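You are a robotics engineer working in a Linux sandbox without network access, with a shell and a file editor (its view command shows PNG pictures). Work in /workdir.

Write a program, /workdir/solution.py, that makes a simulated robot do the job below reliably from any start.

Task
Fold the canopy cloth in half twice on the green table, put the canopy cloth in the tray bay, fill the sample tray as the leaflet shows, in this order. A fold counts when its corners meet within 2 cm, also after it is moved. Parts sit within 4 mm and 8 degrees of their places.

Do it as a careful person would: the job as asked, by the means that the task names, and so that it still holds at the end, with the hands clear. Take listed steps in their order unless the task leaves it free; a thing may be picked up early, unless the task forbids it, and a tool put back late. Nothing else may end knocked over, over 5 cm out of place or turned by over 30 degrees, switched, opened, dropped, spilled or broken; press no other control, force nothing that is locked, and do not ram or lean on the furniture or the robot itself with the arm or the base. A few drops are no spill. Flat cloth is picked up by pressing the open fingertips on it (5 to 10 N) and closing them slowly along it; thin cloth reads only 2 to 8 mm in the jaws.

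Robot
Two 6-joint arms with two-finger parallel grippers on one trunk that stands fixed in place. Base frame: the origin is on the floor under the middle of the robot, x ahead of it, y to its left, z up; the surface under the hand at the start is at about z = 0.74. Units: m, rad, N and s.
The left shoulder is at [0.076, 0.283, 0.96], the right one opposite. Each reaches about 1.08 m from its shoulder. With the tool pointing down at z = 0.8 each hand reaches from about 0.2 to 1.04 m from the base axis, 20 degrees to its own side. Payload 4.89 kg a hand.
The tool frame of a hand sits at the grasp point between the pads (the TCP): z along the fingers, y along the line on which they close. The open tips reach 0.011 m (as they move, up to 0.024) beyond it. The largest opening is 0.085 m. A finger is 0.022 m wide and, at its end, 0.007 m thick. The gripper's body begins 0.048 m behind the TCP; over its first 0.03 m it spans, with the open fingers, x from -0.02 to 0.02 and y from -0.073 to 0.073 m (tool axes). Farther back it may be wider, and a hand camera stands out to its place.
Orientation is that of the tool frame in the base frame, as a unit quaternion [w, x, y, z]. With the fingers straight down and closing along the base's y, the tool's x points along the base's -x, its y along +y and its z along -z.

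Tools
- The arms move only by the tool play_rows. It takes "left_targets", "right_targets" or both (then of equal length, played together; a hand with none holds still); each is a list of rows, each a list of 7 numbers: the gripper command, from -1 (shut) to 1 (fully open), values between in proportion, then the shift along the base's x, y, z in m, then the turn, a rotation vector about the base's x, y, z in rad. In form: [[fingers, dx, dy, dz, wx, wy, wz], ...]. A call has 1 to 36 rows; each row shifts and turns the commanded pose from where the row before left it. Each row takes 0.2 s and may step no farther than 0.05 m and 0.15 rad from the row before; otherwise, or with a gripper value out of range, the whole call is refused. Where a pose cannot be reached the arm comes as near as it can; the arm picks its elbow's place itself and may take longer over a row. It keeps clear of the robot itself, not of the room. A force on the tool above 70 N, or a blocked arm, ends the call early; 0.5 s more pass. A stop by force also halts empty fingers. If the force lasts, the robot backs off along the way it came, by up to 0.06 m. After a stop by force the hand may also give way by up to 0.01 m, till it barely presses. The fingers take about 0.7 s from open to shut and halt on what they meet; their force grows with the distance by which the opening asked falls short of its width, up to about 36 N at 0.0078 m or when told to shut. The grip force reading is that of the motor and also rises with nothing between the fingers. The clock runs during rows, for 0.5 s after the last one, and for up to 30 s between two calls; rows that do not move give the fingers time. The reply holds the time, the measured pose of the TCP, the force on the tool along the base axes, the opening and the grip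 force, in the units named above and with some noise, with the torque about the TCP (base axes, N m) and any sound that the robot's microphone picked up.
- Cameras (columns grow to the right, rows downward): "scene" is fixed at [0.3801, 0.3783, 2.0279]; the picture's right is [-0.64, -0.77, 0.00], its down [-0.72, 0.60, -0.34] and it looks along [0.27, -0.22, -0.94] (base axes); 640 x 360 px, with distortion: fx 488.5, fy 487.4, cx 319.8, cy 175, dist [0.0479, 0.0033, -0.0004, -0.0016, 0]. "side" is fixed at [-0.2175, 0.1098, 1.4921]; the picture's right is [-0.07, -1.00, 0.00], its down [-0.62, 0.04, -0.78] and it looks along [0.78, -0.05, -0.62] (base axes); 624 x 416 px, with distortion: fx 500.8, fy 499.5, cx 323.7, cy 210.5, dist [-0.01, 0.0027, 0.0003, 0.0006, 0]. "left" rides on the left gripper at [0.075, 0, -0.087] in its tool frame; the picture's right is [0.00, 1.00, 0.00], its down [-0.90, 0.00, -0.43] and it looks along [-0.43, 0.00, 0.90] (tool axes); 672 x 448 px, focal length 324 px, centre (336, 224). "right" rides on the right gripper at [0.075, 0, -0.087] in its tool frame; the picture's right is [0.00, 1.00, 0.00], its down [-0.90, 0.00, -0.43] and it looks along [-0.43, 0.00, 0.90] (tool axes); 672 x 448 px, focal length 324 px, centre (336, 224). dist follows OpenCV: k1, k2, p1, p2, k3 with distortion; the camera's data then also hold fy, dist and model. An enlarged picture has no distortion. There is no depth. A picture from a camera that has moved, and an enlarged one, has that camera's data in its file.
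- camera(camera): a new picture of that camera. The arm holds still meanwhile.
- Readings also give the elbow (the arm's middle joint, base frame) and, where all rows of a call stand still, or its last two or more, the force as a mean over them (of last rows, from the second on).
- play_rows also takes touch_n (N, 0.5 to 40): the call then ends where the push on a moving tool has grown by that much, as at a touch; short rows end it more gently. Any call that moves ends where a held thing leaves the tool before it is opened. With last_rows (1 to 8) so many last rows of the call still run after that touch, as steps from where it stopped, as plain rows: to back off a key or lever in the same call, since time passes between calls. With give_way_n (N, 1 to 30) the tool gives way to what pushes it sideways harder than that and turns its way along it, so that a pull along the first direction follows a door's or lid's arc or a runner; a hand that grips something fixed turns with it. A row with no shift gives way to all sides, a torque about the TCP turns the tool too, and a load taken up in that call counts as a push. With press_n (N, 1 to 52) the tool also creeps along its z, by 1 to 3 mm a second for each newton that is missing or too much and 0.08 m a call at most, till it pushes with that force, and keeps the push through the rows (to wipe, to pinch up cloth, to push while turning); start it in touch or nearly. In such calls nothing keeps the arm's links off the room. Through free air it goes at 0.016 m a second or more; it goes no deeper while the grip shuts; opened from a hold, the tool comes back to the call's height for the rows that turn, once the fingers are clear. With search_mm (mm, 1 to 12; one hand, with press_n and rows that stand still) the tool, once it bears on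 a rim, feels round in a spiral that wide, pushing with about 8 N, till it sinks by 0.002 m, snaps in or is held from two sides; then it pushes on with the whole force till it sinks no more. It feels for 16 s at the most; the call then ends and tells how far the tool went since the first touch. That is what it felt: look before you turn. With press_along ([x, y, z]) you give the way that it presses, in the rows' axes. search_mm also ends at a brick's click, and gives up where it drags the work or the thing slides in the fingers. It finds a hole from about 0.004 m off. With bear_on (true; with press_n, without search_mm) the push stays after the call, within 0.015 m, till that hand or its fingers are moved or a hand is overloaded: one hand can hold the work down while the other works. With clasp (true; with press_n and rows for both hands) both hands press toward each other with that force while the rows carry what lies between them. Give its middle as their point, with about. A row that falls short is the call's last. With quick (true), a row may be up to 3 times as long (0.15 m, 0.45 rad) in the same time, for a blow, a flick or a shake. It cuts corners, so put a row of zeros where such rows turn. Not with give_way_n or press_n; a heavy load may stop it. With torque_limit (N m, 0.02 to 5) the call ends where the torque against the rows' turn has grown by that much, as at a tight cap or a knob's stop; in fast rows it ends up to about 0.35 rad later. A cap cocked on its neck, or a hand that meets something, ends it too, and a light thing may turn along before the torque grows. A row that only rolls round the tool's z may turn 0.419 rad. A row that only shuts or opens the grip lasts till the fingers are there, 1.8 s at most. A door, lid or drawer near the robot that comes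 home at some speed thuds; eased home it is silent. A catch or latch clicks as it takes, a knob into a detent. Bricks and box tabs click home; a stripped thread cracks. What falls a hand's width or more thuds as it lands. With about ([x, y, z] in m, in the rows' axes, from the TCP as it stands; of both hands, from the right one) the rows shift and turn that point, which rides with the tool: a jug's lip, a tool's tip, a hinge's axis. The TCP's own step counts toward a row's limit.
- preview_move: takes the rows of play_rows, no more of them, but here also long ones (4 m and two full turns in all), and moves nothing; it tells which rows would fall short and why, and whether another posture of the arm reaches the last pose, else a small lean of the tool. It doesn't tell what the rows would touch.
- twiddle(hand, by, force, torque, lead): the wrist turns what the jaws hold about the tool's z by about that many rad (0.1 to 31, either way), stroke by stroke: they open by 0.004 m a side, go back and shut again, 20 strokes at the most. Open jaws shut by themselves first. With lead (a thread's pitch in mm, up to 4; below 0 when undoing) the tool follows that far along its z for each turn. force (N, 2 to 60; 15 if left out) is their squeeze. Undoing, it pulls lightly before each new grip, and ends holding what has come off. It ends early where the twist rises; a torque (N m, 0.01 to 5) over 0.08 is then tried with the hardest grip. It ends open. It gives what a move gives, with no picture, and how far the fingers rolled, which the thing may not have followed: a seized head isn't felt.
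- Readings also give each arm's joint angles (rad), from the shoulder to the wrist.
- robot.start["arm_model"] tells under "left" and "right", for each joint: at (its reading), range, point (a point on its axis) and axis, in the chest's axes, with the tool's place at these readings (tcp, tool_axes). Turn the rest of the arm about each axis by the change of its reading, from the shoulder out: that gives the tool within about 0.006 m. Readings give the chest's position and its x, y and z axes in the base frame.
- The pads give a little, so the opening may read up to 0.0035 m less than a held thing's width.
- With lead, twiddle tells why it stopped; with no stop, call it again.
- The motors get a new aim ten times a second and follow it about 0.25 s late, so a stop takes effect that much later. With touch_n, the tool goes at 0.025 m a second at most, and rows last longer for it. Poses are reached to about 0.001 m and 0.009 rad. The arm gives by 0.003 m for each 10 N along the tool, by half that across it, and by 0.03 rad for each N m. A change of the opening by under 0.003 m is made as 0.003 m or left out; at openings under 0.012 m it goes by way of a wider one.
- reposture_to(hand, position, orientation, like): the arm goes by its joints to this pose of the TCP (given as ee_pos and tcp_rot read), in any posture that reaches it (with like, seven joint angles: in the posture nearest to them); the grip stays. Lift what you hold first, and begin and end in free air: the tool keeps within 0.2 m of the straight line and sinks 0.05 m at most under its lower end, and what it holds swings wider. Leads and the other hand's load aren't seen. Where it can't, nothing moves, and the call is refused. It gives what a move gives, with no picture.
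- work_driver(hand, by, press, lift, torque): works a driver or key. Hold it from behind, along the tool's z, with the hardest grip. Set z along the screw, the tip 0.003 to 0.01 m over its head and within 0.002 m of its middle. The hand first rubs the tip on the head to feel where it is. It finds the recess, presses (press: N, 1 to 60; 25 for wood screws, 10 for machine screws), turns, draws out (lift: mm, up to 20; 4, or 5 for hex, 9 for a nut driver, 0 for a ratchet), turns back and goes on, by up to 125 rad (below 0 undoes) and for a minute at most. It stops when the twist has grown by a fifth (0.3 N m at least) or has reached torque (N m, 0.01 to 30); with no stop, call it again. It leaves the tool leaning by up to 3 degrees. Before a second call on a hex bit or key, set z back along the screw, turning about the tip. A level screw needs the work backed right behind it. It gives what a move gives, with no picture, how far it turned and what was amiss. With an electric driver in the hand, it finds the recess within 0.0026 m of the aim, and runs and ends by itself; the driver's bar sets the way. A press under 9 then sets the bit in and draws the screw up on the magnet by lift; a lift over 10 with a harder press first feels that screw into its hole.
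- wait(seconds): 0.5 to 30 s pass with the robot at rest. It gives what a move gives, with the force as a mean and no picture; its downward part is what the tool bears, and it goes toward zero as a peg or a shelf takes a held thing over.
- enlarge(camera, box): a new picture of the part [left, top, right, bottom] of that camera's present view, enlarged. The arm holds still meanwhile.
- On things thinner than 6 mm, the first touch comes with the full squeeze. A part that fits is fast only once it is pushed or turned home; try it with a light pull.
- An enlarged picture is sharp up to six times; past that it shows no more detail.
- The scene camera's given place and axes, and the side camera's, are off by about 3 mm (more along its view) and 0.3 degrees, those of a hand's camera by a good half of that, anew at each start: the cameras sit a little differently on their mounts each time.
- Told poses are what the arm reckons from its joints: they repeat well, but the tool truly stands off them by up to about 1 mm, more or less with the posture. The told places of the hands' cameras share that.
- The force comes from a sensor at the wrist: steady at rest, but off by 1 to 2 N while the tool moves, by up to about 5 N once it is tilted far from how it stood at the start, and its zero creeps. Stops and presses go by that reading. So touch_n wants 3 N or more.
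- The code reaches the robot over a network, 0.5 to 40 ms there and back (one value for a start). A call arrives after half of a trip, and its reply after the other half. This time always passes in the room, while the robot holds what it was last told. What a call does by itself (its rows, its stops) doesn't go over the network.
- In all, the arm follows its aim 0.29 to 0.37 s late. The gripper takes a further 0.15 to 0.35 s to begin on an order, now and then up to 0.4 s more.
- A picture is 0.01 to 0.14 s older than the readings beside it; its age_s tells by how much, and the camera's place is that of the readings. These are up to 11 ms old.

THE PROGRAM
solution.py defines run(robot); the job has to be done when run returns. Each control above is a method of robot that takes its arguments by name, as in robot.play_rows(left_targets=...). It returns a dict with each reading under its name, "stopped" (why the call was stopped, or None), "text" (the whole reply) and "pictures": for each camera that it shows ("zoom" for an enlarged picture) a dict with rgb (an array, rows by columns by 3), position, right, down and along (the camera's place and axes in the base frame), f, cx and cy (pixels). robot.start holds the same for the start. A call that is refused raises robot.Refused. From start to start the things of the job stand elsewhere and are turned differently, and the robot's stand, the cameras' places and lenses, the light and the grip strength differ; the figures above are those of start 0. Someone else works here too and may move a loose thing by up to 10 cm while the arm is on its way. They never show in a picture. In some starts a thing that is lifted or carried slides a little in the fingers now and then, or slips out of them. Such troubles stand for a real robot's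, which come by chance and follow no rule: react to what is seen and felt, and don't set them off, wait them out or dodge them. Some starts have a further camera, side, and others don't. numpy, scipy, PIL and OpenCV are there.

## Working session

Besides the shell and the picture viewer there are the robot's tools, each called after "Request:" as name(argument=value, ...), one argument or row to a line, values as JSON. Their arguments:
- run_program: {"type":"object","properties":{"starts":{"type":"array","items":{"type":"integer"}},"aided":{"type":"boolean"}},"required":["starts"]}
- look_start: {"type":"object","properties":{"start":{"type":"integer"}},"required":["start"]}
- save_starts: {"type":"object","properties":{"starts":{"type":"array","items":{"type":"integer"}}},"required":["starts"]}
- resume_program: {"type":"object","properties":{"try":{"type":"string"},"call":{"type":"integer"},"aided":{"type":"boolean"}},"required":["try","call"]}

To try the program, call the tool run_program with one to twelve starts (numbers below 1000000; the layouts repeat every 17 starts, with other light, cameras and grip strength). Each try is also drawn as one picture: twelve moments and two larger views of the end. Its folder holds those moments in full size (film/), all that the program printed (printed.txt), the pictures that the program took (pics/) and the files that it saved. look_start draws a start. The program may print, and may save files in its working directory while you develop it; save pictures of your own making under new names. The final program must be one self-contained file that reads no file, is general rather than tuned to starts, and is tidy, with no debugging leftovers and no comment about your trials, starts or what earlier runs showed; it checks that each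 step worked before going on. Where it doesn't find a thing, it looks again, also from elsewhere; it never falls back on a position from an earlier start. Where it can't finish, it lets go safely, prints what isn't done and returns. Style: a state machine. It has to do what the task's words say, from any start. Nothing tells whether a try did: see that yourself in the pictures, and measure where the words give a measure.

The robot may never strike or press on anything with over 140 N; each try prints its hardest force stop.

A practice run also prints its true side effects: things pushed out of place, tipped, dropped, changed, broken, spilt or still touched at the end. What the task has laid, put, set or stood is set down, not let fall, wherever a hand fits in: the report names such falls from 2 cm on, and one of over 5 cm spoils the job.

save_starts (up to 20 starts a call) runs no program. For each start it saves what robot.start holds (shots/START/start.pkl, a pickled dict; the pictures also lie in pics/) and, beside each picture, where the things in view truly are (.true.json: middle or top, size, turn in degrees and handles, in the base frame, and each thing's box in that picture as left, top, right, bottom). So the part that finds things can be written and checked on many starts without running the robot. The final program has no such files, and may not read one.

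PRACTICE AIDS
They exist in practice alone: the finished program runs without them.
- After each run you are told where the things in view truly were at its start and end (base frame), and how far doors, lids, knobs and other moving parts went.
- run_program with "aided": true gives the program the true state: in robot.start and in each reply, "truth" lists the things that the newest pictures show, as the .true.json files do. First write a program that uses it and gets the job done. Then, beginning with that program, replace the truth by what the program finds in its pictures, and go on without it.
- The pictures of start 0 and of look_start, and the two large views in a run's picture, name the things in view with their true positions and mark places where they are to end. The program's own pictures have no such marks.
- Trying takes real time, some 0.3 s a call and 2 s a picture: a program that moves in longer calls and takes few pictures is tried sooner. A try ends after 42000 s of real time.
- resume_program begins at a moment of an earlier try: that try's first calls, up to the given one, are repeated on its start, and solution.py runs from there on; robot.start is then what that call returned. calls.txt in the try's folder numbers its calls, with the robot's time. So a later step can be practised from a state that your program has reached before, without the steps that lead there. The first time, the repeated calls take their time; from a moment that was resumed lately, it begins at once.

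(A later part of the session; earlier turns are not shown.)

Request:
run_program(
  starts=[918,919,920,921,922,923,924,925,926,927,928,929],
)

```text
start 918: the program ran to its end; ended at 1057 s after 502 calls; force stops 0; side effects: none; picture: runs/055_start918/film.png
truly, at the start (base frame, m): canopy cloth middle [0.931, 0.224, 0.753], its own corners [[0.91, 0.359, 0.752], [0.917, 0.258, 0.741], [0.978, 0.168, 0.741], [1.018, 0.222, 0.75]], 32% lying open; green table top [0.919, 0.156, 0.74], turned -135.0 degrees; tray bay top [0.742, 0.015, 0.745], turned -135.0 degrees; red sample handle middle [0.691, -0.185, 0.779], turned -102.0 degrees; black sample handle middle [0.507, -0.157, 0.779], turned 111.0 degrees; blue sample handle middle [0.427, -0.041, 0.779], turned 53.0 degrees; yellow sample handle middle [0.56, -0.097, 0.779], turned -43.0 degrees; black sample runner middle [0.375, 0.048, 0.762], turned 74.0 degrees; white sample runner middle [0.483, 0.016, 0.762], turned 166.0 degrees; brown sample knob middle [0.313, -0.018, 0.759], turned 105.0 degrees; pink sample knob middle [0.65, -0.121, 0.759], turned -32.0 degrees; brown sample ferrule middle [0.441, 0.044, 0.767], turned 25.0 degrees; gold sample ferrule middle [0.764, -0.296, 0.767], turned -16.0 degrees; silver sample finial middle [0.507, -0.034, 0.755], turned 59.0 degrees; teal sample finial middle [0.649, -0.273, 0.755], turned 65.0 degrees; sample tray middle [0.677, 0.08, 0.752], turned -135.0 degrees
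truly, at the end (base frame, m): canopy cloth middle [0.741, 0.314, 0.74], its own corners [[0.804, 0.182, 0.743], [0.795, 0.171, 0.741], [0.617, 0.346, 0.703], [0.609, 0.348, 0.706]], 44% lying open; green table top [0.919, 0.156, 0.74], turned -135.0 degrees; tray bay top [0.742, 0.015, 0.745], turned -135.0 degrees; red sample handle middle [0.691, -0.185, 0.779], turned -102.0 degrees; black sample handle middle [0.507, -0.157, 0.779], turned 111.0 degrees; blue sample handle middle [0.427, -0.041, 0.779], turned 53.0 degrees; yellow sample handle middle [0.56, -0.097, 0.779], turned -43.0 degrees; black sample runner middle [0.375, 0.048, 0.762], turned 74.0 degrees; white sample runner middle [0.483, 0.016, 0.762], turned 166.0 degrees; brown sample knob middle [0.313, -0.018, 0.759], turned 105.0 degrees; pink sample knob middle [0.65, -0.121, 0.759], turned -32.0 degrees; brown sample ferrule middle [0.441, 0.044, 0.767], turned 25.0 degrees; gold sample ferrule middle [0.764, -0.296, 0.767], turned -16.0 degrees; silver sample finial middle [0.507, -0.034, 0.755], turned 59.0 degrees; teal sample finial middle [0.649, -0.273, 0.755], turned 65.0 degrees; sample tray middle [0.677, 0.08, 0.752], turned -135.0 degrees
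0.32 s 0.37 miss 0.37 miss 0.37 P2 0.49 s 0.48 P2 0.44 s 0.44 P2 0.71 s 0.54 P2 0.96/4,5,7,17 e2 0.97/4,5,5,17 e3 0.97/4,5,5,16 r3 0.97/4,5,6,16 b3 0.97/4,5,6,10 o3 0.98/3,5,5,9 SQ6 0.99/4,4,6,9 h3=5.7(0) h1=11.3(0) FLIP 0.63 P2 0.99/16,1,4,4 e0 0.98/12,1,4,4 r0 0.98/9,1,4,4 o0 0.98/9,1,4,4 SQ-7 0.99/16,1,3,4 FLIP 0.64 P2 0.95/2,2,5,11 e3 0.95/1,2,5,11 r3 0.95/2,2,5,12 b3 0.96/2,2,5,10 o3 0.97/2,2,5,11 h3=7.8(0) h1=2.5(0) fold_once 0.50 B1.4,6.8 e 0.45 fold_again 0.45 fold_again 0.44 fold_again 0.45 fold_again 0.44 fold_again 0.45 fold_again 0.45 fold_again 0.45 fold_again 0.44 fold_again 0.44 fold_again 0.44 fold_again 0.44 fold_again 0.45 fold_again 0.45 fold_again finish
Stopped, as the cloth could not be folded a second time. Not done: fold the cloth in half twice; put the cloth in the tray bay; set the red handle in its socket; set the black handle in its socket; set the blue handle in its socket; set the yellow handle in its socket; set the black runner in its socket; set the white runner in its socket; set the brown knob in its socket; set the pink knob in its socket; set the brown ferrule in its socket; set the gold ferrule in its socket; set the silver finial in its socket; set the teal finial in its socket.

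start 919: the program ran to its end; ended at 2492 s after 1207 calls; force stops 0; side effects: none; picture: runs/055_start919/film.png
truly, at the start (base frame, m): canopy cloth middle [0.894, 0.279, 0.75], its own corners [[0.94, 0.423, 0.741], [0.911, 0.308, 0.741], [0.862, 0.171, 0.741], [0.956, 0.26, 0.741]], 37% lying open; green table top [0.919, 0.156, 0.74], turned -135.0 degrees; tray bay top [0.742, 0.015, 0.745], turned -135.0 degrees; red sample handle middle [0.708, -0.326, 0.779], turned 13.0 degrees; black sample handle middle [0.495, -0.184, 0.779], turned 140.0 degrees; blue sample handle middle [0.667, -0.123, 0.779], turned 35.0 degrees; yellow sample handle middle [0.576, -0.25, 0.779], turned 110.0 degrees; black sample runner middle [0.432, 0.114, 0.762], turned 174.0 degrees; white sample runner middle [0.371, -0.073, 0.762], turned -55.0 degrees; brown sample knob middle [0.557, -0.134, 0.759], turned -137.0 degrees; pink sample knob middle [0.467, 0.048, 0.759], turned -140.0 degrees; brown sample ferrule middle [0.621, -0.095, 0.767], turned -1.0 degrees; gold sample ferrule middle [0.402, 0.034, 0.767], turned 88.0 degrees; silver sample finial middle [0.547, 0.011, 0.755], turned 144.0 degrees; teal sample finial middle [0.522, -0.085, 0.755], turned -75.0 degrees; sample tray middle [0.677, 0.08, 0.752], turned -135.0 degrees
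truly, at the end (base frame, m): canopy cloth middle [0.751, 0.028, 0.749], its own corners [[0.759, 0.122, 0.752], [0.756, 0.121, 0.753], [0.76, 0.123, 0.757], [0.76, 0.125, 0.746]], 25% lying open; green table top [0.919, 0.156, 0.74], turned -135.0 degrees; tray bay top [0.75, 0.027, 0.745], turned -139.0 degrees; red sample handle middle [0.731, 0.164, 0.784], turned 132.0 degrees; black sample handle middle [0.693, 0.131, 0.784], turned 133.0 degrees; blue sample handle middle [0.656, 0.098, 0.784], turned 132.0 degrees; yellow sample handle middle [0.619, 0.065, 0.784], turned 131.0 degrees; black sample runner middle [0.692, 0.207, 0.767], turned -91.0 degrees; white sample runner middle [0.579, 0.109, 0.767], turned 40.0 degrees; brown sample knob middle [0.447, -0.035, 0.756], turned 109.0 degrees; pink sample knob middle [0.467, 0.048, 0.759], turned -140.0 degrees; brown sample ferrule middle [0.621, -0.095, 0.767], turned -1.0 degrees; gold sample ferrule middle [0.402, 0.034, 0.767], turned 88.0 degrees; silver sample finial middle [0.547, 0.011, 0.755], turned 144.0 degrees; teal sample finial middle [0.522, -0.085, 0.755], turned -75.0 degrees
0.37 P2 0.73 s 0.54 s 0.51 P2 0.64 s 0.58 s 0.53 P2 0.53 s 0.50 s 0.53 P2 0.65 s 0.59 s 0.56 P2 0.39 s 0.38 s 0.38 P1 0.41 s 0.42 P2 0.66 P2 0.36 P2 0.37 P2 0.32 s 0.33 s 0.33 P1 0.33 s 0.35 P2 0.82 s 0.69 s 0.68 P2 0.37 s 0.37 s 0.37 P1 0.44 s 0.42 P2 0.39 s 0.41 s 0.41 P1 0.31 s 0.33 P2 0.38 P1 0.35 s 0.38 s 0.38 P2 0.49 s 0.44 P2 0.95/6,2,5,7 e3 0.95/6,2,5,7 o3 0.95/6,2,5,6 P2 0.95/6,3,7,5 e2 0.97/6,3,5,5 SQ-24 1.00/6,2,4,4 SQ-13 0.97/8,3,3,5 e0 0.97/5,1,4,5 c 0.94/4,3,4,5 SQ-5 0.97/5,2,3,5 h3=6.5(0) h1=3.4(0) fold_once 0.49 B5.3,2.5 e 0.49 fold_again 0.26 pat_packet 0.26 B3.1 e 0.26 stow 0.27 B3.4 survey .pS|.pS|.pS|.pS|.pSA.pSA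 survey .pSA.pSA.pSA.pSA.pS|.pSA survey .pS|.p!? survey EpAEpAEpAEpAEpAEpAEpAEp!? survey EpA finish
Stopped, as the brown knob and the parts after it are not in the tray. Not done: set the brown knob in its socket; set the pink knob in its socket; set the brown ferrule in its socket; set the gold ferrule in its socket; set the silver finial in its socket; set the teal finial in its socket.

start 920: the program ran to its end; ended at 849 s after 395 calls; force stops 0; side effects: none; picture: runs/055_start920/film.png
truly, at the start (base frame, m): canopy cloth middle [0.812, 0.187, 0.758], its own corners [[0.752, 0.297, 0.741], [0.803, 0.202, 0.741], [0.852, 0.159, 0.744], [0.78, 0.227, 0.777]], 22% lying open; green table top [0.94, 0.11, 0.74], turned -90.0 degrees; tray bay top [0.914, -0.115, 0.745], turned -90.0 degrees; red sample handle middle [0.966, -0.292, 0.779], turned 33.0 degrees; black sample handle middle [1.07, -0.321, 0.779], turned 177.0 degrees; blue sample handle middle [0.992, -0.394, 0.779], turned 81.0 degrees; yellow sample handle middle [0.712, -0.413, 0.779], turned 16.0 degrees; black sample runner middle [0.806, -0.362, 0.762], turned 131.0 degrees; white sample runner middle [0.638, -0.364, 0.762], turned -137.0 degrees; brown sample knob middle [0.685, -0.294, 0.759], turned -52.0 degrees; pink sample knob middle [0.755, -0.285, 0.759], turned 39.0 degrees; brown sample ferrule middle [0.883, -0.44, 0.767], turned 124.0 degrees; gold sample ferrule middle [0.872, -0.396, 0.767], turned -61.0 degrees; silver sample finial middle [0.906, -0.305, 0.755], turned 160.0 degrees; teal sample finial middle [0.809, -0.267, 0.755], turned 100.0 degrees; sample tray middle [0.822, -0.115, 0.752], turned -90.0 degrees
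truly, at the end (base frame, m): canopy cloth middle [0.705, 0.162, 0.739], its own corners [[0.842, 0.095, 0.741], [0.841, 0.1, 0.742], [0.58, 0.092, 0.71], [0.595, 0.094, 0.706]], 46% lying open; green table top [0.94, 0.11, 0.74], turned -90.0 degrees; tray bay top [0.914, -0.115, 0.745], turned -90.0 degrees; red sample handle middle [0.966, -0.292, 0.779], turned 33.0 degrees; black sample handle middle [1.07, -0.321, 0.779], turned 177.0 degrees; blue sample handle middle [0.992, -0.394, 0.779], turned 81.0 degrees; yellow sample handle middle [0.712, -0.413, 0.779], turned 16.0 degrees; black sample runner middle [0.806, -0.362, 0.762], turned 131.0 degrees; white sample runner middle [0.638, -0.364, 0.762], turned -137.0 degrees; brown sample knob middle [0.685, -0.294, 0.759], turned -52.0 degrees; pink sample knob middle [0.755, -0.285, 0.759], turned 39.0 degrees; brown sample ferrule middle [0.883, -0.44, 0.767], turned 124.0 degrees; gold sample ferrule middle [0.872, -0.396, 0.767], turned -61.0 degrees; silver sample finial middle [0.906, -0.305, 0.755], turned 160.0 degrees; teal sample finial middle [0.809, -0.267, 0.755], turned 100.0 degrees
0.22 s 0.23 s 0.23 P2 0.53 s 0.50 P2 0.76 s 0.62 P2 0.96/3,4,2,37 e3 0.93/3,5,3,34 r3 0.94/3,5,3,28 b3 0.94/3,4,3,34 o3 0.94/3,5,3,34 FLIP 0.61 P2 0.95/29,4,4,4 e0 0.99/1,3,4,4 SQ5 1.01/1,3,4,3 h3=2.7(0) fold_once 0.52 B3.1,5.4 e 0.47 fold_again 0.47 fold_again 0.47 fold_again 0.47 fold_again 0.47 fold_again 0.47 fold_again 0.47 fold_again 0.47 fold_again 0.47 fold_again 0.47 fold_again 0.47 fold_again 0.47 fold_again 0.47 fold_again 0.47 fold_again finish
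Stopped, as the cloth could not be folded a second time. Not done: fold the cloth in half twice; put the cloth in the tray bay; set the red handle in its socket; set the black handle in its socket; set the blue handle in its socket; set the yellow handle in its socket; set the black runner in its socket; set the white runner in its socket; set the brown knob in its socket; set the pink knob in its socket; set the brown ferrule in its socket; set the gold ferrule in its socket; set the silver finial in its socket; set the teal finial in its socket.

start 921: the program ran to its end; ended at 2004 s after 988 calls; force stops 0; side effects: none; picture: runs/055_start921/film.png
truly, at the start (base frame, m): canopy cloth middle [0.868, 0.273, 0.752], its own corners [[0.827, 0.409, 0.743], [0.867, 0.327, 0.741], [0.903, 0.246, 0.741], [0.921, 0.265, 0.761]], 36% lying open; green table top [0.919, 0.156, 0.74], turned -135.0 degrees; tray bay top [0.742, 0.015, 0.745], turned -135.0 degrees; red sample handle middle [0.436, -0.109, 0.779], turned -149.0 degrees; black sample handle middle [0.537, -0.058, 0.779], turned 105.0 degrees; blue sample handle middle [0.568, -0.255, 0.779], turned -21.0 degrees; yellow sample handle middle [0.533, -0.187, 0.779], turned 52.0 degrees; black sample runner middle [0.779, -0.248, 0.762], turned -97.0 degrees; white sample runner middle [0.529, 0.018, 0.762], turned -133.0 degrees; brown sample knob middle [0.472, -0.025, 0.759], turned -128.0 degrees; pink sample knob middle [0.382, 0.075, 0.759], turned -99.0 degrees; brown sample ferrule middle [0.618, -0.184, 0.767], turned 167.0 degrees; gold sample ferrule middle [0.712, -0.276, 0.767], turned -55.0 degrees; silver sample finial middle [0.639, -0.102, 0.755], turned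 86.0 degrees; teal sample finial middle [0.36, 0.016, 0.755], turned -103.0 degrees; sample tray middle [0.677, 0.08, 0.752], turned -135.0 degrees
truly, at the end (base frame, m): canopy cloth middle [0.74, 0.019, 0.749], its own corners [[0.744, 0.114, 0.747], [0.742, 0.113, 0.748], [0.744, 0.115, 0.757], [0.746, 0.113, 0.746]], 25% lying open; green table top [0.919, 0.156, 0.74], turned -135.0 degrees; tray bay top [0.737, 0.02, 0.745], turned -135.0 degrees; red sample handle middle [0.709, 0.156, 0.784], turned 134.0 degrees; black sample handle middle [0.673, 0.12, 0.784], turned 134.0 degrees; blue sample handle middle [0.638, 0.084, 0.784], turned 135.0 degrees; yellow sample handle middle [0.603, 0.049, 0.784], turned 135.0 degrees; black sample runner middle [0.669, 0.196, 0.767], turned -45.0 degrees; white sample runner middle [0.562, 0.091, 0.767], turned -134.0 degrees; brown sample knob middle [0.634, 0.161, 0.764], turned -106.0 degrees; pink sample knob middle [0.597, 0.127, 0.764], turned -90.0 degrees; brown sample ferrule middle [0.627, 0.24, 0.772], turned 58.0 degrees; gold sample ferrule middle [0.52, 0.134, 0.772], turned -20.0 degrees; silver sample finial middle [0.591, 0.203, 0.76], turned 147.0 degrees; teal sample finial middle [0.555, 0.169, 0.76], turned -107.0 degrees; sample tray middle [0.672, 0.086, 0.752], turned -135.0 degrees
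0.36 P2 0.42 s 0.40 P2 0.62 s 0.57 s 0.54 P2 0.36 s 0.33 s 0.34 P1 0.42 s 0.42 s 0.42 P2 0.42 s 0.43 P2 0.44 s 0.44 s 0.44 P2 0.40 P1 0.30 s 0.32 P2 0.49 s 0.55 s 0.60 P1 0.44 s 0.42 P2 0.59 s 0.56 P2 0.70 s 0.62 P2 0.81 s 0.75 P2 0.80 s 0.65 s 0.48 P2 0.34 s 0.31 s 0.31 P1 0.34 s 0.36 P2 0.42 s 0.42 s 0.44 P1 0.31 s 0.34 P2 0.55 P1 0.39 s 0.39 P2 0.70 s 0.62 P2 0.99/6,9,4,15 e1 0.99/6,3,5,15 e3 0.99/7,3,4,15 e0 0.99/3,3,4,15 r3 0.99/3,3,4,15 b3 0.99/3,3,4,15 o3 0.99/3,3,4,15 FLIP 0.63 P2 0.98/16,2,16,6 e0 0.98/9,2,16,5 e2 1.00/9,2,3,5 r0 1.01/5,2,1,5 SQ-5 1.02/5,2,2,5 h3=5.4(0) fold_once 0.52 B4.4,3.2 e 0.50 fold_again 0.26 pat_packet 0.26 B3.5 e 0.27 stow 0.27 B3.1 survey .pS|.pS|.pS|.pS|.pS|.pS|.pS|.pS|.pS|.pS|.pS|.pS| finish
All steps are done.

start 922: the program ran to its end; ended at 795 s after 473 calls; force stops 0; side effects: none; picture: runs/055_start922/film.png
truly, at the start (base frame, m): canopy cloth middle [0.858, 0.254, 0.755], its own corners [[0.74, 0.301, 0.741], [0.836, 0.264, 0.741], [0.899, 0.257, 0.741], [0.844, 0.281, 0.77]], 27% lying open; green table top [0.94, 0.16, 0.74], turned -90.0 degrees; tray bay top [0.914, -0.065, 0.745], turned -90.0 degrees; red sample handle middle [0.857, -0.322, 0.779], turned -37.0 degrees; black sample handle middle [1.063, -0.156, 0.779], turned 148.0 degrees; blue sample handle middle [0.742, -0.381, 0.779], turned 125.0 degrees; yellow sample handle middle [0.929, -0.381, 0.779], turned -118.0 degrees; black sample runner middle [0.982, -0.218, 0.762], turned 32.0 degrees; white sample runner middle [0.78, -0.314, 0.762], turned -169.0 degrees; brown sample knob middle [0.716, -0.231, 0.759], turned -177.0 degrees; pink sample knob middle [0.665, -0.332, 0.759], turned 16.0 degrees; brown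 sample ferrule middle [1.042, -0.289, 0.767], turned -124.0 degrees; gold sample ferrule middle [0.769, -0.25, 0.767], turned 169.0 degrees; silver sample finial middle [0.663, -0.227, 0.755], turned 139.0 degrees; teal sample finial middle [0.928, -0.304, 0.755], turned -151.0 degrees; sample tray middle [0.822, -0.065, 0.752], turned -90.0 degrees
truly, at the end (base frame, m): canopy cloth middle [0.911, -0.063, 0.748], its own corners [[0.843, 0.005, 0.751], [0.845, 0.005, 0.748], [0.838, 0.0, 0.748], [0.841, 0.001, 0.748]], 25% lying open; green table top [0.94, 0.16, 0.74], turned -90.0 degrees; tray bay top [0.914, -0.065, 0.745], turned -90.0 degrees; red sample handle middle [0.799, 0.009, 0.784], turned -179.0 degrees; black sample handle middle [0.798, -0.041, 0.784], turned -180.0 degrees; blue sample handle middle [0.798, -0.09, 0.784], turned -180.0 degrees; yellow sample handle middle [0.799, -0.14, 0.784], turned -179.0 degrees; black sample runner middle [0.74, 0.009, 0.767], turned 47.0 degrees; white sample runner middle [0.739, -0.141, 0.767], turned 180.0 degrees; brown sample knob middle [0.739, -0.04, 0.764], turned -141.0 degrees; pink sample knob middle [0.739, -0.091, 0.764], turned 52.0 degrees; brown sample ferrule middle [0.68, 0.009, 0.772], turned 140.0 degrees; gold sample ferrule middle [0.68, -0.14, 0.772], turned -171.0 degrees; silver sample finial middle [0.68, -0.04, 0.76], turned -168.0 degrees; teal sample finial middle [0.68, -0.091, 0.76], turned -119.0 degrees
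0.28 s 0.28 P2 0.44 s 0.43 s 0.44 P2 0.83 P2 1.00/2,2,1,1 SQ-7 1.01/2,2,2,2 h3=4.8(0) h1=2.7(0) fold_once 0.51 B3.8,2.2 e 0.49 fold_again 0.26 pat_packet 0.27 B3.6 e 0.26 stow 0.27 pat_in_bay 0.27 B5.7 survey .pS|.pA.pS|.p!? survey EpS|.pS|.pS|.pS|.pS|.pS|.pS|.pS|.pS|.pS| finish
All steps are done.

start 923: the program ran to its end; ended at 1097 s after 599 calls; force stops 0; side effects: none; picture: runs/055_start923/film.png
truly, at the start (base frame, m): canopy cloth middle [0.959, 0.318, 0.757], its own corners [[0.966, 0.44, 0.755], [0.948, 0.347, 0.74], [0.988, 0.199, 0.741], [1.022, 0.279, 0.741]], 25% lying open; green table top [0.919, 0.226, 0.74], turned -135.0 degrees; tray bay top [0.742, 0.086, 0.745], turned -135.0 degrees; red sample handle middle [0.66, -0.118, 0.779], turned -19.0 degrees; black sample handle middle [0.615, -0.228, 0.779], turned -118.0 degrees; blue sample handle middle [0.512, -0.061, 0.779], turned 170.0 degrees; yellow sample handle middle [0.813, -0.202, 0.779], turned 166.0 degrees; black sample runner middle [0.685, -0.054, 0.762], turned -63.0 degrees; white sample runner middle [0.337, 0.037, 0.762], turned 76.0 degrees; brown sample knob middle [0.436, 0.164, 0.759], turned 157.0 degrees; pink sample knob middle [0.475, 0.019, 0.759], turned -177.0 degrees; brown sample ferrule middle [0.77, -0.122, 0.767], turned 119.0 degrees; gold sample ferrule middle [0.62, -0.052, 0.767], turned 113.0 degrees; silver sample finial middle [0.557, 0.025, 0.755], turned -83.0 degrees; teal sample finial middle [0.543, 0.08, 0.755], turned -37.0 degrees; sample tray middle [0.677, 0.151, 0.752], turned -135.0 degrees
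truly, at the end (base frame, m): canopy cloth middle [0.744, 0.088, 0.75], its own corners [[0.751, 0.179, 0.747], [0.749, 0.182, 0.747], [0.747, 0.183, 0.755], [0.751, 0.181, 0.755]], 25% lying open; green table top [0.919, 0.226, 0.74], turned -135.0 degrees; tray bay top [0.742, 0.086, 0.745], turned -135.0 degrees; red sample handle middle [0.712, 0.22, 0.784], turned 135.0 degrees; black sample handle middle [0.678, 0.186, 0.784], turned 135.0 degrees; blue sample handle middle [0.643, 0.148, 0.784], turned 137.0 degrees; yellow sample handle middle [0.607, 0.114, 0.784], turned 136.0 degrees; black sample runner middle [0.671, 0.262, 0.767], turned -91.0 degrees; white sample runner middle [0.565, 0.156, 0.767], turned 47.0 degrees; brown sample knob middle [0.636, 0.227, 0.764], turned 180.0 degrees; pink sample knob middle [0.6, 0.192, 0.764], turned -158.0 degrees; brown sample ferrule middle [0.629, 0.303, 0.772], turned 166.0 degrees; gold sample ferrule middle [0.524, 0.198, 0.772], turned 142.0 degrees; silver sample finial middle [0.595, 0.269, 0.76], turned -118.0 degrees; teal sample finial middle [0.558, 0.233, 0.76], turned -40.0 degrees
0.25 s 0.27 P2 0.68 s 0.49 P2 0.55 s 0.56 s 0.56 P2 0.95/4,11,8,5 e1 0.95/4,13,6,5 c 0.95/3,14,6,4 r1 0.95/4,14,7,5 e2 0.98/3,11,1,4 c 0.97/4,13,2,4 b1 0.90/3,20,3,4 c 0.91/4,9,2,5 o1 0.92/4,14,2,5 FLIP 0.61 P2 0.99/3,1,20,3 e2 0.98/3,2,16,3 r2 0.99/3,2,15,3 c 0.95/3,1,17,3 b2 0.98/3,1,11,3 o2 0.98/3,1,6,3 SQ16 1.02/2,1,4,3 SQ5 1.02/2,1,5,2 h3=4.5(0) fold_once 0.51 B4.0,2.1 e 0.50 fold_again 0.25 pat_packet 0.26 B4.4 e 0.25 stow 0.27 B3.7 survey .p!? survey EpS|.pS|.pS|.pS|.pS|.pS|.pS|.pS|.pS|.pS|.pS|.pS| finish
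All steps are done.

start 924: the program ran to its end; ended at 952 s after 535 calls; force stops 0; side effects: none; picture: runs/055_start924/film.png
truly, at the start (base frame, m): canopy cloth middle [0.784, 0.128, 0.756], its own corners [[0.689, 0.23, 0.755], [0.759, 0.154, 0.741], [0.863, 0.104, 0.741], [0.861, 0.183, 0.741]], 30% lying open; green table top [0.94, 0.06, 0.74], turned -90.0 degrees; tray bay top [0.914, -0.165, 0.745], turned -90.0 degrees; red sample handle middle [0.823, -0.316, 0.779], turned 77.0 degrees; black sample handle middle [0.977, -0.372, 0.779], turned 117.0 degrees; blue sample handle middle [1.109, -0.384, 0.779], turned 71.0 degrees; yellow sample handle middle [0.832, -0.481, 0.779], turned 143.0 degrees; black sample runner middle [0.872, -0.379, 0.762], turned -173.0 degrees; white sample runner middle [0.627, -0.341, 0.762], turned 176.0 degrees; brown sample knob middle [0.725, -0.351, 0.759], turned 71.0 degrees; pink sample knob middle [1.009, -0.44, 0.759], turned 51.0 degrees; brown sample ferrule middle [0.643, -0.446, 0.767], turned 158.0 degrees; gold sample ferrule middle [0.763, -0.453, 0.767], turned -124.0 degrees; silver sample finial middle [0.788, -0.394, 0.755], turned 73.0 degrees; teal sample finial middle [1.04, -0.327, 0.755], turned -17.0 degrees; sample tray middle [0.822, -0.165, 0.752], turned -90.0 degrees
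truly, at the end (base frame, m): canopy cloth middle [0.911, -0.159, 0.75], its own corners [[0.853, -0.096, 0.75], [0.843, -0.101, 0.75], [0.841, -0.091, 0.75], [0.849, -0.091, 0.757]], 25% lying open; green table top [0.94, 0.06, 0.74], turned -90.0 degrees; tray bay top [0.914, -0.165, 0.745], turned -90.0 degrees; red sample handle middle [0.798, -0.09, 0.784], turned -180.0 degrees; black sample handle middle [0.798, -0.141, 0.784], turned 180.0 degrees; blue sample handle middle [0.799, -0.191, 0.784], turned -180.0 degrees; yellow sample handle middle [0.799, -0.24, 0.784], turned 179.0 degrees; black sample runner middle [0.74, -0.09, 0.767], turned -132.0 degrees; white sample runner middle [0.741, -0.24, 0.767], turned -179.0 degrees; brown sample knob middle [0.74, -0.141, 0.764], turned 71.0 degrees; pink sample knob middle [0.739, -0.189, 0.764], turned 47.0 degrees; brown sample ferrule middle [0.679, -0.09, 0.772], turned 146.0 degrees; gold sample ferrule middle [0.679, -0.24, 0.772], turned -99.0 degrees; silver sample finial middle [0.68, -0.14, 0.76], turned 122.0 degrees; teal sample finial middle [0.68, -0.189, 0.76], turned 4.0 degrees
0.29 s 0.31 s 0.36 P2 0.58 s 0.51 P2 0.63 s 0.56 P2 0.97/3,13,2,10 e1 0.98/3,15,2,5 r1 0.98/2,14,1,5 b1 0.98/2,12,1,5 c 0.93/3,12,4,7 e3 0.94/3,13,3,5 o1 0.95/3,13,4,5 FLIP 0.63 P2 1.00/2,3,11,5 e2 1.00/3,3,11,5 r2 1.00/2,3,11,5 b2 0.99/3,3,8,4 o2 1.00/3,3,7,4 h3=3.9(0) fold_once 0.51 B0.8,4.2 e 0.51 fold_again 0.27 pat_packet 0.27 B3.2 e 0.27 stow 0.26 B2.2 survey .pS|.pS|.pA.pS|.pS|.pS|.pS|.pS|.pS|.pS|.pS|.pS|.pA.pS| finish
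All steps are done.

start 925: the program ran to its end; ended at 1608 s after 855 calls; force stops 0; side effects: none; picture: runs/055_start925/film.png
truly, at the start (base frame, m): canopy cloth middle [0.867, 0.306, 0.755], its own corners [[0.902, 0.443, 0.752], [0.865, 0.335, 0.741], [0.891, 0.23, 0.741], [0.977, 0.305, 0.741]], 32% lying open; green table top [0.919, 0.156, 0.74], turned -135.0 degrees; tray bay top [0.742, 0.015, 0.745], turned -135.0 degrees; red sample handle middle [0.583, -0.14, 0.779], turned 33.0 degrees; black sample handle middle [0.636, -0.096, 0.779], turned -8.0 degrees; blue sample handle middle [0.667, -0.209, 0.779], turned 162.0 degrees; yellow sample handle middle [0.746, -0.257, 0.779], turned 125.0 degrees; black sample runner middle [0.532, -0.21, 0.762], turned 45.0 degrees; white sample runner middle [0.423, 0.084, 0.762], turned 35.0 degrees; brown sample knob middle [0.376, 0.043, 0.759], turned 165.0 degrees; pink sample knob middle [0.449, -0.109, 0.759], turned -178.0 degrees; brown sample ferrule middle [0.528, -0.104, 0.767], turned -115.0 degrees; gold sample ferrule middle [0.548, -0.023, 0.767], turned 74.0 degrees; silver sample finial middle [0.387, -0.033, 0.755], turned 16.0 degrees; teal sample finial middle [0.505, 0.055, 0.755], turned -88.0 degrees; sample tray middle [0.677, 0.08, 0.752], turned -135.0 degrees
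truly, at the end (base frame, m): canopy cloth middle [0.738, 0.02, 0.75], its own corners [[0.729, 0.112, 0.746], [0.742, 0.116, 0.751], [0.737, 0.117, 0.75], [0.737, 0.116, 0.748]], 25% lying open; green table top [0.919, 0.156, 0.74], turned -135.0 degrees; tray bay top [0.738, 0.017, 0.745], turned -136.0 degrees; red sample handle middle [0.713, 0.152, 0.784], turned 135.0 degrees; black sample handle middle [0.676, 0.118, 0.784], turned 132.0 degrees; blue sample handle middle [0.64, 0.082, 0.784], turned 134.0 degrees; yellow sample handle middle [0.604, 0.047, 0.784], turned 134.0 degrees; black sample runner middle [0.671, 0.195, 0.767], turned 91.0 degrees; white sample runner middle [0.563, 0.089, 0.767], turned 46.0 degrees; brown sample knob middle [0.634, 0.158, 0.764], turned 114.0 degrees; pink sample knob middle [0.598, 0.125, 0.764], turned -161.0 degrees; brown sample ferrule middle [0.629, 0.238, 0.772], turned -57.0 degrees; gold sample ferrule middle [0.521, 0.133, 0.772], turned 78.0 degrees; silver sample finial middle [0.593, 0.203, 0.76], turned 41.0 degrees; teal sample finial middle [0.558, 0.167, 0.76], turned -102.0 degrees; sample tray middle [0.674, 0.083, 0.752], turned -136.0 degrees
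0.31 P2 0.71 s 0.62 P2 0.98/5,2,3,12 c 0.98/5,2,4,13 e3 0.98/5,3,4,10 r3 0.98/5,3,4,10 b3 0.98/5,3,3,7 o3 0.99/5,2,4,9 SQ-18 0.98/4,2,3,9 h3=4.1(0) fold_once 0.51 B7.6,3.3 e 0.50 fold_again 0.26 pat_packet 0.26 B8.0 undo_fold P1 0.26 s 0.29 P2 0.45 s 0.38 P2 0.95/12,18,21,3 e0 0.96/5,17,20,3 e1 0.96/5,7,20,3 e2 0.94/6,7,15,3 c 0.95/6,7,14,4 r2 0.96/5,7,10,4 b2 0.92/5,7,12,3 o1 0.92/6,4,12,3 c 0.94/5,4,13,3 o2 0.95/5,5,11,4 FLIP 0.61 P2 0.98/2,9,22,2 e1 0.98/2,5,20,2 e2 0.98/2,6,19,3 r2 1.01/2,5,16,2 b2 1.00/2,5,16,3 o2 1.01/2,5,16,2 FLIP 0.63 P2 0.98/2,16,20,4 e1 0.98/3,8,20,4 e2 0.99/3,8,14,3 r2 0.99/3,8,9,3 o1 0.99/2,4,9,4 o2 0.99/3,4,9,4 SQ12 1.01/3,5,10,3 h3=3.1(0) fold_once 0.51 B3.3,4.9 e 0.51 fold_again 0.26 pat_packet 0.26 B2.6 e 0.26 stow 0.26 pat_in_bay 0.27 B4.6 survey .pS|.pS|.pS|.pS|.pS|.p!? survey EpAEpS|. survey .pS|.pS|.pS|.pSA.pS|EpS|.pS| finish
All steps are done.

start 926: the program ran to its end; ended at 1370 s after 738 calls; force stops 0; side effects: none; picture: runs/055_start926/film.png
truly, at the start (base frame, m): canopy cloth middle [0.855, 0.336, 0.754], its own corners [[0.868, 0.47, 0.755], [0.853, 0.372, 0.741], [0.878, 0.284, 0.741], [0.919, 0.327, 0.755]], 29% lying open; green table top [0.919, 0.156, 0.74], turned -135.0 degrees; tray bay top [0.742, 0.015, 0.745], turned -135.0 degrees; red sample handle middle [0.655, -0.324, 0.779], turned 114.0 degrees; black sample handle middle [0.508, -0.145, 0.779], turned -13.0 degrees; blue sample handle middle [0.468, -0.042, 0.779], turned 61.0 degrees; yellow sample handle middle [0.598, -0.061, 0.779], turned 39.0 degrees; black sample runner middle [0.548, 0.004, 0.762], turned -20.0 degrees; white sample runner middle [0.448, 0.106, 0.762], turned -155.0 degrees; brown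 sample knob middle [0.417, 0.032, 0.759], turned 147.0 degrees; pink sample knob middle [0.638, -0.147, 0.759], turned -177.0 degrees; brown sample ferrule middle [0.351, 0.026, 0.767], turned -139.0 degrees; gold sample ferrule middle [0.4, -0.088, 0.767], turned 138.0 degrees; silver sample finial middle [0.43, -0.128, 0.755], turned -17.0 degrees; teal sample finial middle [0.56, -0.109, 0.755], turned 6.0 degrees; sample tray middle [0.677, 0.08, 0.752], turned -135.0 degrees
truly, at the end (base frame, m): canopy cloth middle [0.744, 0.017, 0.749], its own corners [[0.746, 0.107, 0.749], [0.741, 0.113, 0.745], [0.747, 0.112, 0.754], [0.744, 0.112, 0.752]], 26% lying open; green table top [0.919, 0.156, 0.74], turned -135.0 degrees; tray bay top [0.742, 0.015, 0.745], turned -135.0 degrees; red sample handle middle [0.712, 0.15, 0.784], turned 136.0 degrees; black sample handle middle [0.679, 0.114, 0.784], turned 134.0 degrees; blue sample handle middle [0.643, 0.078, 0.784], turned 135.0 degrees; yellow sample handle middle [0.607, 0.043, 0.784], turned 136.0 degrees; black sample runner middle [0.672, 0.19, 0.767], turned -44.0 degrees; white sample runner middle [0.567, 0.084, 0.767], turned -178.0 degrees; brown sample knob middle [0.637, 0.154, 0.764], turned 118.0 degrees; pink sample knob middle [0.602, 0.118, 0.764], turned -167.0 degrees; brown sample ferrule middle [0.63, 0.232, 0.772], turned 164.0 degrees; gold sample ferrule middle [0.524, 0.127, 0.772], turned 146.0 degrees; silver sample finial middle [0.594, 0.198, 0.76], turned 43.0 degrees; teal sample finial middle [0.559, 0.162, 0.76], turned 24.0 degrees; sample tray middle [0.677, 0.08, 0.752], turned -135.0 degrees
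0.28 s 0.31 P2 0.56 s 0.49 s 0.47 P2 0.51 s 0.44 P2 0.54 s 0.52 s 0.51 P2 0.94/5,19,12,8 c 0.91/6,22,12,6 e1 0.94/7,15,12,7 e0 0.95/3,15,12,6 e2 0.97/3,14,10,5 r1 0.96/3,13,10,6 r2 0.98/3,12,9,5 c 0.96/3,13,10,5 b1 0.95/3,15,10,4 b2 0.96/3,14,7,5 o1 0.96/3,12,7,5 o2 0.96/3,12,6,5 FLIP 0.62 P2 0.94/4,8,37,4 e1 0.96/4,4,27,3 e2 0.99/4,5,6,3 SQ5 1.01/4,3,7,2 o2 1.00/4,4,12,2 FLIP 0.63 P2 0.94/4,7,17,4 e1 0.95/3,6,18,3 e2 0.97/3,7,4,4 o1 0.97/3,7,4,4 P2 1.00/3,7,4,2 e1 0.99/3,6,4,2 SQ-8 1.01/3,6,3,2 h3=5.5(0) fold_once 0.51 B4.6,1.6 e 0.51 fold_again 0.26 pat_packet 0.26 B4.6 e 0.26 stow 0.27 B4.4 survey .pS|.pS|.pS|.pS|.pS|.pS|.pS|.pS|.pS|.pS|.pS|.pS| finish
All steps are done.

start 927: the program ran to its end; ended at 986 s after 567 calls; force stops 0; side effects: none; picture: runs/055_start927/film.png
truly, at the start (base frame, m): canopy cloth middle [0.917, 0.247, 0.755], its own corners [[0.877, 0.364, 0.755], [0.899, 0.278, 0.741], [0.953, 0.126, 0.741], [1.012, 0.238, 0.741]], 29% lying open; green table top [0.919, 0.156, 0.74], turned -135.0 degrees; tray bay top [0.742, 0.015, 0.745], turned -135.0 degrees; red sample handle middle [0.675, -0.166, 0.779], turned -134.0 degrees; black sample handle middle [0.786, -0.304, 0.779], turned -126.0 degrees; blue sample handle middle [0.548, -0.143, 0.779], turned 45.0 degrees; yellow sample handle middle [0.682, -0.312, 0.779], turned 18.0 degrees; black sample runner middle [0.515, -0.036, 0.762], turned -27.0 degrees; white sample runner middle [0.473, -0.081, 0.762], turned -171.0 degrees; brown sample knob middle [0.417, -0.028, 0.759], turned 170.0 degrees; pink sample knob middle [0.48, 0.009, 0.759], turned -156.0 degrees; brown sample ferrule middle [0.4, 0.069, 0.767], turned -177.0 degrees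; gold sample ferrule middle [0.569, -0.007, 0.767], turned -11.0 degrees; silver sample finial middle [0.603, -0.234, 0.755], turned -169.0 degrees; teal sample finial middle [0.566, -0.085, 0.755], turned -45.0 degrees; sample tray middle [0.677, 0.08, 0.752], turned -135.0 degrees
truly, at the end (base frame, m): canopy cloth middle [0.745, 0.017, 0.749], its own corners [[0.748, 0.109, 0.747], [0.745, 0.109, 0.75], [0.74, 0.114, 0.748], [0.74, 0.113, 0.749]], 25% lying open; green table top [0.919, 0.156, 0.74], turned -135.0 degrees; tray bay top [0.742, 0.015, 0.745], turned -135.0 degrees; red sample handle middle [0.713, 0.151, 0.784], turned 133.0 degrees; black sample handle middle [0.678, 0.114, 0.784], turned 135.0 degrees; blue sample handle middle [0.642, 0.078, 0.784], turned 134.0 degrees; yellow sample handle middle [0.608, 0.043, 0.784], turned 135.0 degrees; black sample runner middle [0.672, 0.191, 0.767], turned -45.0 degrees; white sample runner middle [0.566, 0.085, 0.767], turned -178.0 degrees; brown sample knob middle [0.637, 0.155, 0.764], turned -162.0 degrees; pink sample knob middle [0.602, 0.12, 0.764], turned -145.0 degrees; brown sample ferrule middle [0.63, 0.233, 0.772], turned 42.0 degrees; gold sample ferrule middle [0.523, 0.128, 0.772], turned -2.0 degrees; silver sample finial middle [0.594, 0.198, 0.76], turned -95.0 degrees; teal sample finial middle [0.559, 0.164, 0.76], turned -31.0 degrees; sample tray middle [0.677, 0.08, 0.752], turned -135.0 degrees
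0.29 P2 0.80 s 0.73 P2 0.28 s 0.30 P2 0.72 s 0.66 P2 0.96/3,1,8,11 c 0.96/4,2,7,12 e2 0.98/4,2,3,12 e3 0.99/4,2,4,12 r3 0.99/3,1,4,12 b3 0.99/3,2,4,11 o3 0.99/3,2,4,10 FLIP 0.63 P2 1.01/9,1,3,3 e0 1.00/6,2,3,4 SQ8 1.02/7,1,4,3 o0 1.01/7,1,3,3 h3=3.2(0) fold_once 0.51 B2.4,1.8 e 0.50 fold_again 0.26 pat_packet 0.26 B2.7 e 0.25 stow 0.27 B3.4 survey .pS|.p!? survey EpS|.pS|.pS|.pS|.pS|.pS|.pS|.pS|.pS|.pS|.pS| finish
All steps are done.

start 928: the program ran to its end; ended at 1306 s after 701 calls; force stops 0; side effects: none; picture: runs/055_start928/film.png
truly, at the start (base frame, m): canopy cloth middle [0.903, 0.193, 0.753], its own corners [[0.789, 0.271, 0.752], [0.871, 0.213, 0.741], [0.988, 0.176, 0.741], [1.012, 0.239, 0.741]], 32% lying open; green table top [0.94, 0.11, 0.74], turned -90.0 degrees; tray bay top [0.914, -0.115, 0.745], turned -90.0 degrees; red sample handle middle [0.819, -0.395, 0.779], turned 138.0 degrees; black sample handle middle [0.967, -0.445, 0.779], turned -94.0 degrees; blue sample handle middle [0.989, -0.307, 0.779], turned -140.0 degrees; yellow sample handle middle [1.104, -0.302, 0.779], turned 36.0 degrees; black sample runner middle [0.731, -0.279, 0.762], turned 95.0 degrees; white sample runner middle [0.615, -0.287, 0.762], turned 84.0 degrees; brown sample knob middle [0.692, -0.428, 0.759], turned -9.0 degrees; pink sample knob middle [0.906, -0.38, 0.759], turned 137.0 degrees; brown sample ferrule middle [0.907, -0.274, 0.767], turned 55.0 degrees; gold sample ferrule middle [0.759, -0.42, 0.767], turned -65.0 degrees; silver sample finial middle [0.702, -0.372, 0.755], turned -88.0 degrees; teal sample finial middle [0.638, -0.379, 0.755], turned -31.0 degrees; sample tray middle [0.822, -0.115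, 0.752], turned -90.0 degrees
truly, at the end (base frame, m): canopy cloth middle [0.907, -0.121, 0.749], its own corners [[0.844, -0.048, 0.746], [0.843, -0.049, 0.756], [0.842, -0.057, 0.746], [0.848, -0.051, 0.746]], 26% lying open; green table top [0.94, 0.11, 0.74], turned -90.0 degrees; tray bay top [0.912, -0.118, 0.745], turned -91.0 degrees; red sample handle middle [0.8, -0.04, 0.784], turned 178.0 degrees; black sample handle middle [0.799, -0.091, 0.784], turned 179.0 degrees; blue sample handle middle [0.796, -0.139, 0.784], turned 179.0 degrees; yellow sample handle middle [0.795, -0.19, 0.784], turned -180.0 degrees; black sample runner middle [0.741, -0.038, 0.767], turned 134.0 degrees; white sample runner middle [0.737, -0.189, 0.767], turned 87.0 degrees; brown sample knob middle [0.74, -0.089, 0.764], turned -7.0 degrees; pink sample knob middle [0.738, -0.139, 0.764], turned 152.0 degrees; brown sample ferrule middle [0.68, -0.037, 0.772], turned 18.0 degrees; gold sample ferrule middle [0.677, -0.187, 0.772], turned -31.0 degrees; silver sample finial middle [0.679, -0.087, 0.76], turned -28.0 degrees; teal sample finial middle [0.678, -0.137, 0.76], turned -11.0 degrees
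0.31 s 0.36 P2 0.80 s 0.59 s 0.60 P2 0.81 s 0.65 s 0.63 P2 0.33 s 0.33 P2 0.53 s 0.54 P2 0.97/11,6,2,13 e0 0.99/4,7,2,13 e1 0.99/3,3,1,13 e3 0.98/4,3,1,12 r3 0.98/3,3,2,12 b3 0.98/4,3,2,12 o3 0.99/3,3,2,13 FLIP 0.63 P2 0.99/12,2,3,3 e0 0.99/12,2,3,2 r0 0.99/12,2,3,3 b0 0.99/7,2,3,3 c 0.98/8,2,4,2 o0 0.98/7,1,4,3 h3=5.1(0) fold_once 0.51 B4.5,4.0 e 0.51 fold_again 0.27 pat_packet 0.27 B3.3 e 0.27 stow 0.28 pat_in_bay 0.28 B3.4 survey .p!? survey EpAEpAEpS|.pS|.pS|.pA.pS|.pS|.pS|.pS|.pS|.pS|.pS|.pS|.pS| finish
All steps are done.

start 929: the program ran to its end; ended at 1495 s after 826 calls; force stops 0; side effects: none; picture: runs/055_start929/film.png
truly, at the start (base frame, m): canopy cloth middle [0.814, 0.281, 0.756], its own corners [[0.703, 0.323, 0.755], [0.779, 0.283, 0.741], [0.927, 0.242, 0.741], [0.862, 0.366, 0.741]], 29% lying open; green table top [0.94, 0.16, 0.74], turned -90.0 degrees; tray bay top [0.914, -0.065, 0.745], turned -90.0 degrees; red sample handle middle [0.827, -0.284, 0.779], turned -22.0 degrees; black sample handle middle [0.846, -0.395, 0.779], turned -105.0 degrees; blue sample handle middle [1.041, -0.317, 0.779], turned 147.0 degrees; yellow sample handle middle [0.737, -0.295, 0.779], turned 110.0 degrees; black sample runner middle [0.651, -0.222, 0.762], turned -122.0 degrees; white sample runner middle [0.69, -0.395, 0.762], turned -133.0 degrees; brown sample knob middle [0.743, -0.212, 0.759], turned 147.0 degrees; pink sample knob middle [0.763, -0.362, 0.759], turned 59.0 degrees; brown sample ferrule middle [1.084, -0.158, 0.767], turned 42.0 degrees; gold sample ferrule middle [0.89, -0.323, 0.767], turned 150.0 degrees; silver sample finial middle [0.972, -0.262, 0.755], turned 139.0 degrees; teal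 sample finial middle [0.947, -0.322, 0.755], turned -58.0 degrees; sample tray middle [0.822, -0.065, 0.752], turned -90.0 degrees
truly, at the end (base frame, m): canopy cloth middle [0.91, -0.063, 0.749], its own corners [[0.848, 0.007, 0.748], [0.852, -0.007, 0.748], [0.832, -0.008, 0.752], [0.84, 0.002, 0.755]], 25% lying open; green table top [0.94, 0.16, 0.74], turned -90.0 degrees; tray bay top [0.913, -0.067, 0.745], turned -90.0 degrees; red sample handle middle [0.799, 0.007, 0.784], turned 179.0 degrees; black sample handle middle [0.798, -0.041, 0.784], turned -180.0 degrees; blue sample handle middle [0.797, -0.092, 0.784], turned 179.0 degrees; yellow sample handle middle [0.799, -0.142, 0.784], turned -180.0 degrees; black sample runner middle [0.74, 0.008, 0.767], turned -86.0 degrees; white sample runner middle [0.74, -0.143, 0.767], turned -133.0 degrees; brown sample knob middle [0.741, -0.042, 0.764], turned 163.0 degrees; pink sample knob middle [0.74, -0.093, 0.764], turned 80.0 degrees; brown sample ferrule middle [0.68, 0.008, 0.772], turned 105.0 degrees; gold sample ferrule middle [0.68, -0.142, 0.772], turned 179.0 degrees; silver sample finial middle [0.68, -0.042, 0.76], turned 121.0 degrees; teal sample finial middle [0.68, -0.093, 0.76], turned -34.0 degrees
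0.28 s 0.32 s 0.32 P2 0.24 s 0.26 s 0.26 P2 0.39 P2 0.42 P2 0.46 s 0.43 s 0.44 P2 0.93/3,21,10,11 e1 0.94/3,17,10,12 e2 0.95/3,15,10,11 e3 0.94/3,14,10,15 r1 0.94/2,15,10,15 r2 0.96/3,15,10,15 r3 0.95/3,13,9,15 b1 0.95/3,16,9,15 b3 0.94/3,12,10,13 b2 0.94/3,12,10,13 o1 0.94/3,14,10,13 o2 0.95/3,14,10,13 o3 0.95/2,13,10,10 FLIP 0.96/2,12,9,9 FLIP 0.95/3,13,9,11 FLIP 0.96/3,13,9,9 FLIP 0.96/2,13,9,9 SQ-9 0.98/2,12,9,8 SQ-7 0.98/3,12,9,8 h3=8.9(0) h1=6.7(0) fold_once 0.51 B10.4,3.4 undo_fold P1 0.30 s 0.31 P2 0.44 s 0.39 P2 0.92/8,10,18,4 e0 0.92/3,10,18,4 e1 0.95/3,11,17,3 e2 0.93/3,11,11,4 r1 0.97/3,10,10,3 c 0.96/3,10,10,3 r2 0.97/3,10,5,3 b1 0.97/3,10,5,3 o1 0.97/3,10,5,3 SQ17 0.99/3,9,5,3 SQ6 0.99/3,9,5,3 h3=2.0(0) fold_once 0.51 B4.8,6.9 e 0.50 fold_again 0.27 pat_packet 0.26 B3.6 e 0.26 stow 0.27 pat_in_bay 0.27 B11.0 survey .pS|.pS|.pA.pS|.pS|.pS|.pS|.pS|.pS|.? survey EpA.pS|.pS|.pA.pS|.pS| finish
All steps are done.
```

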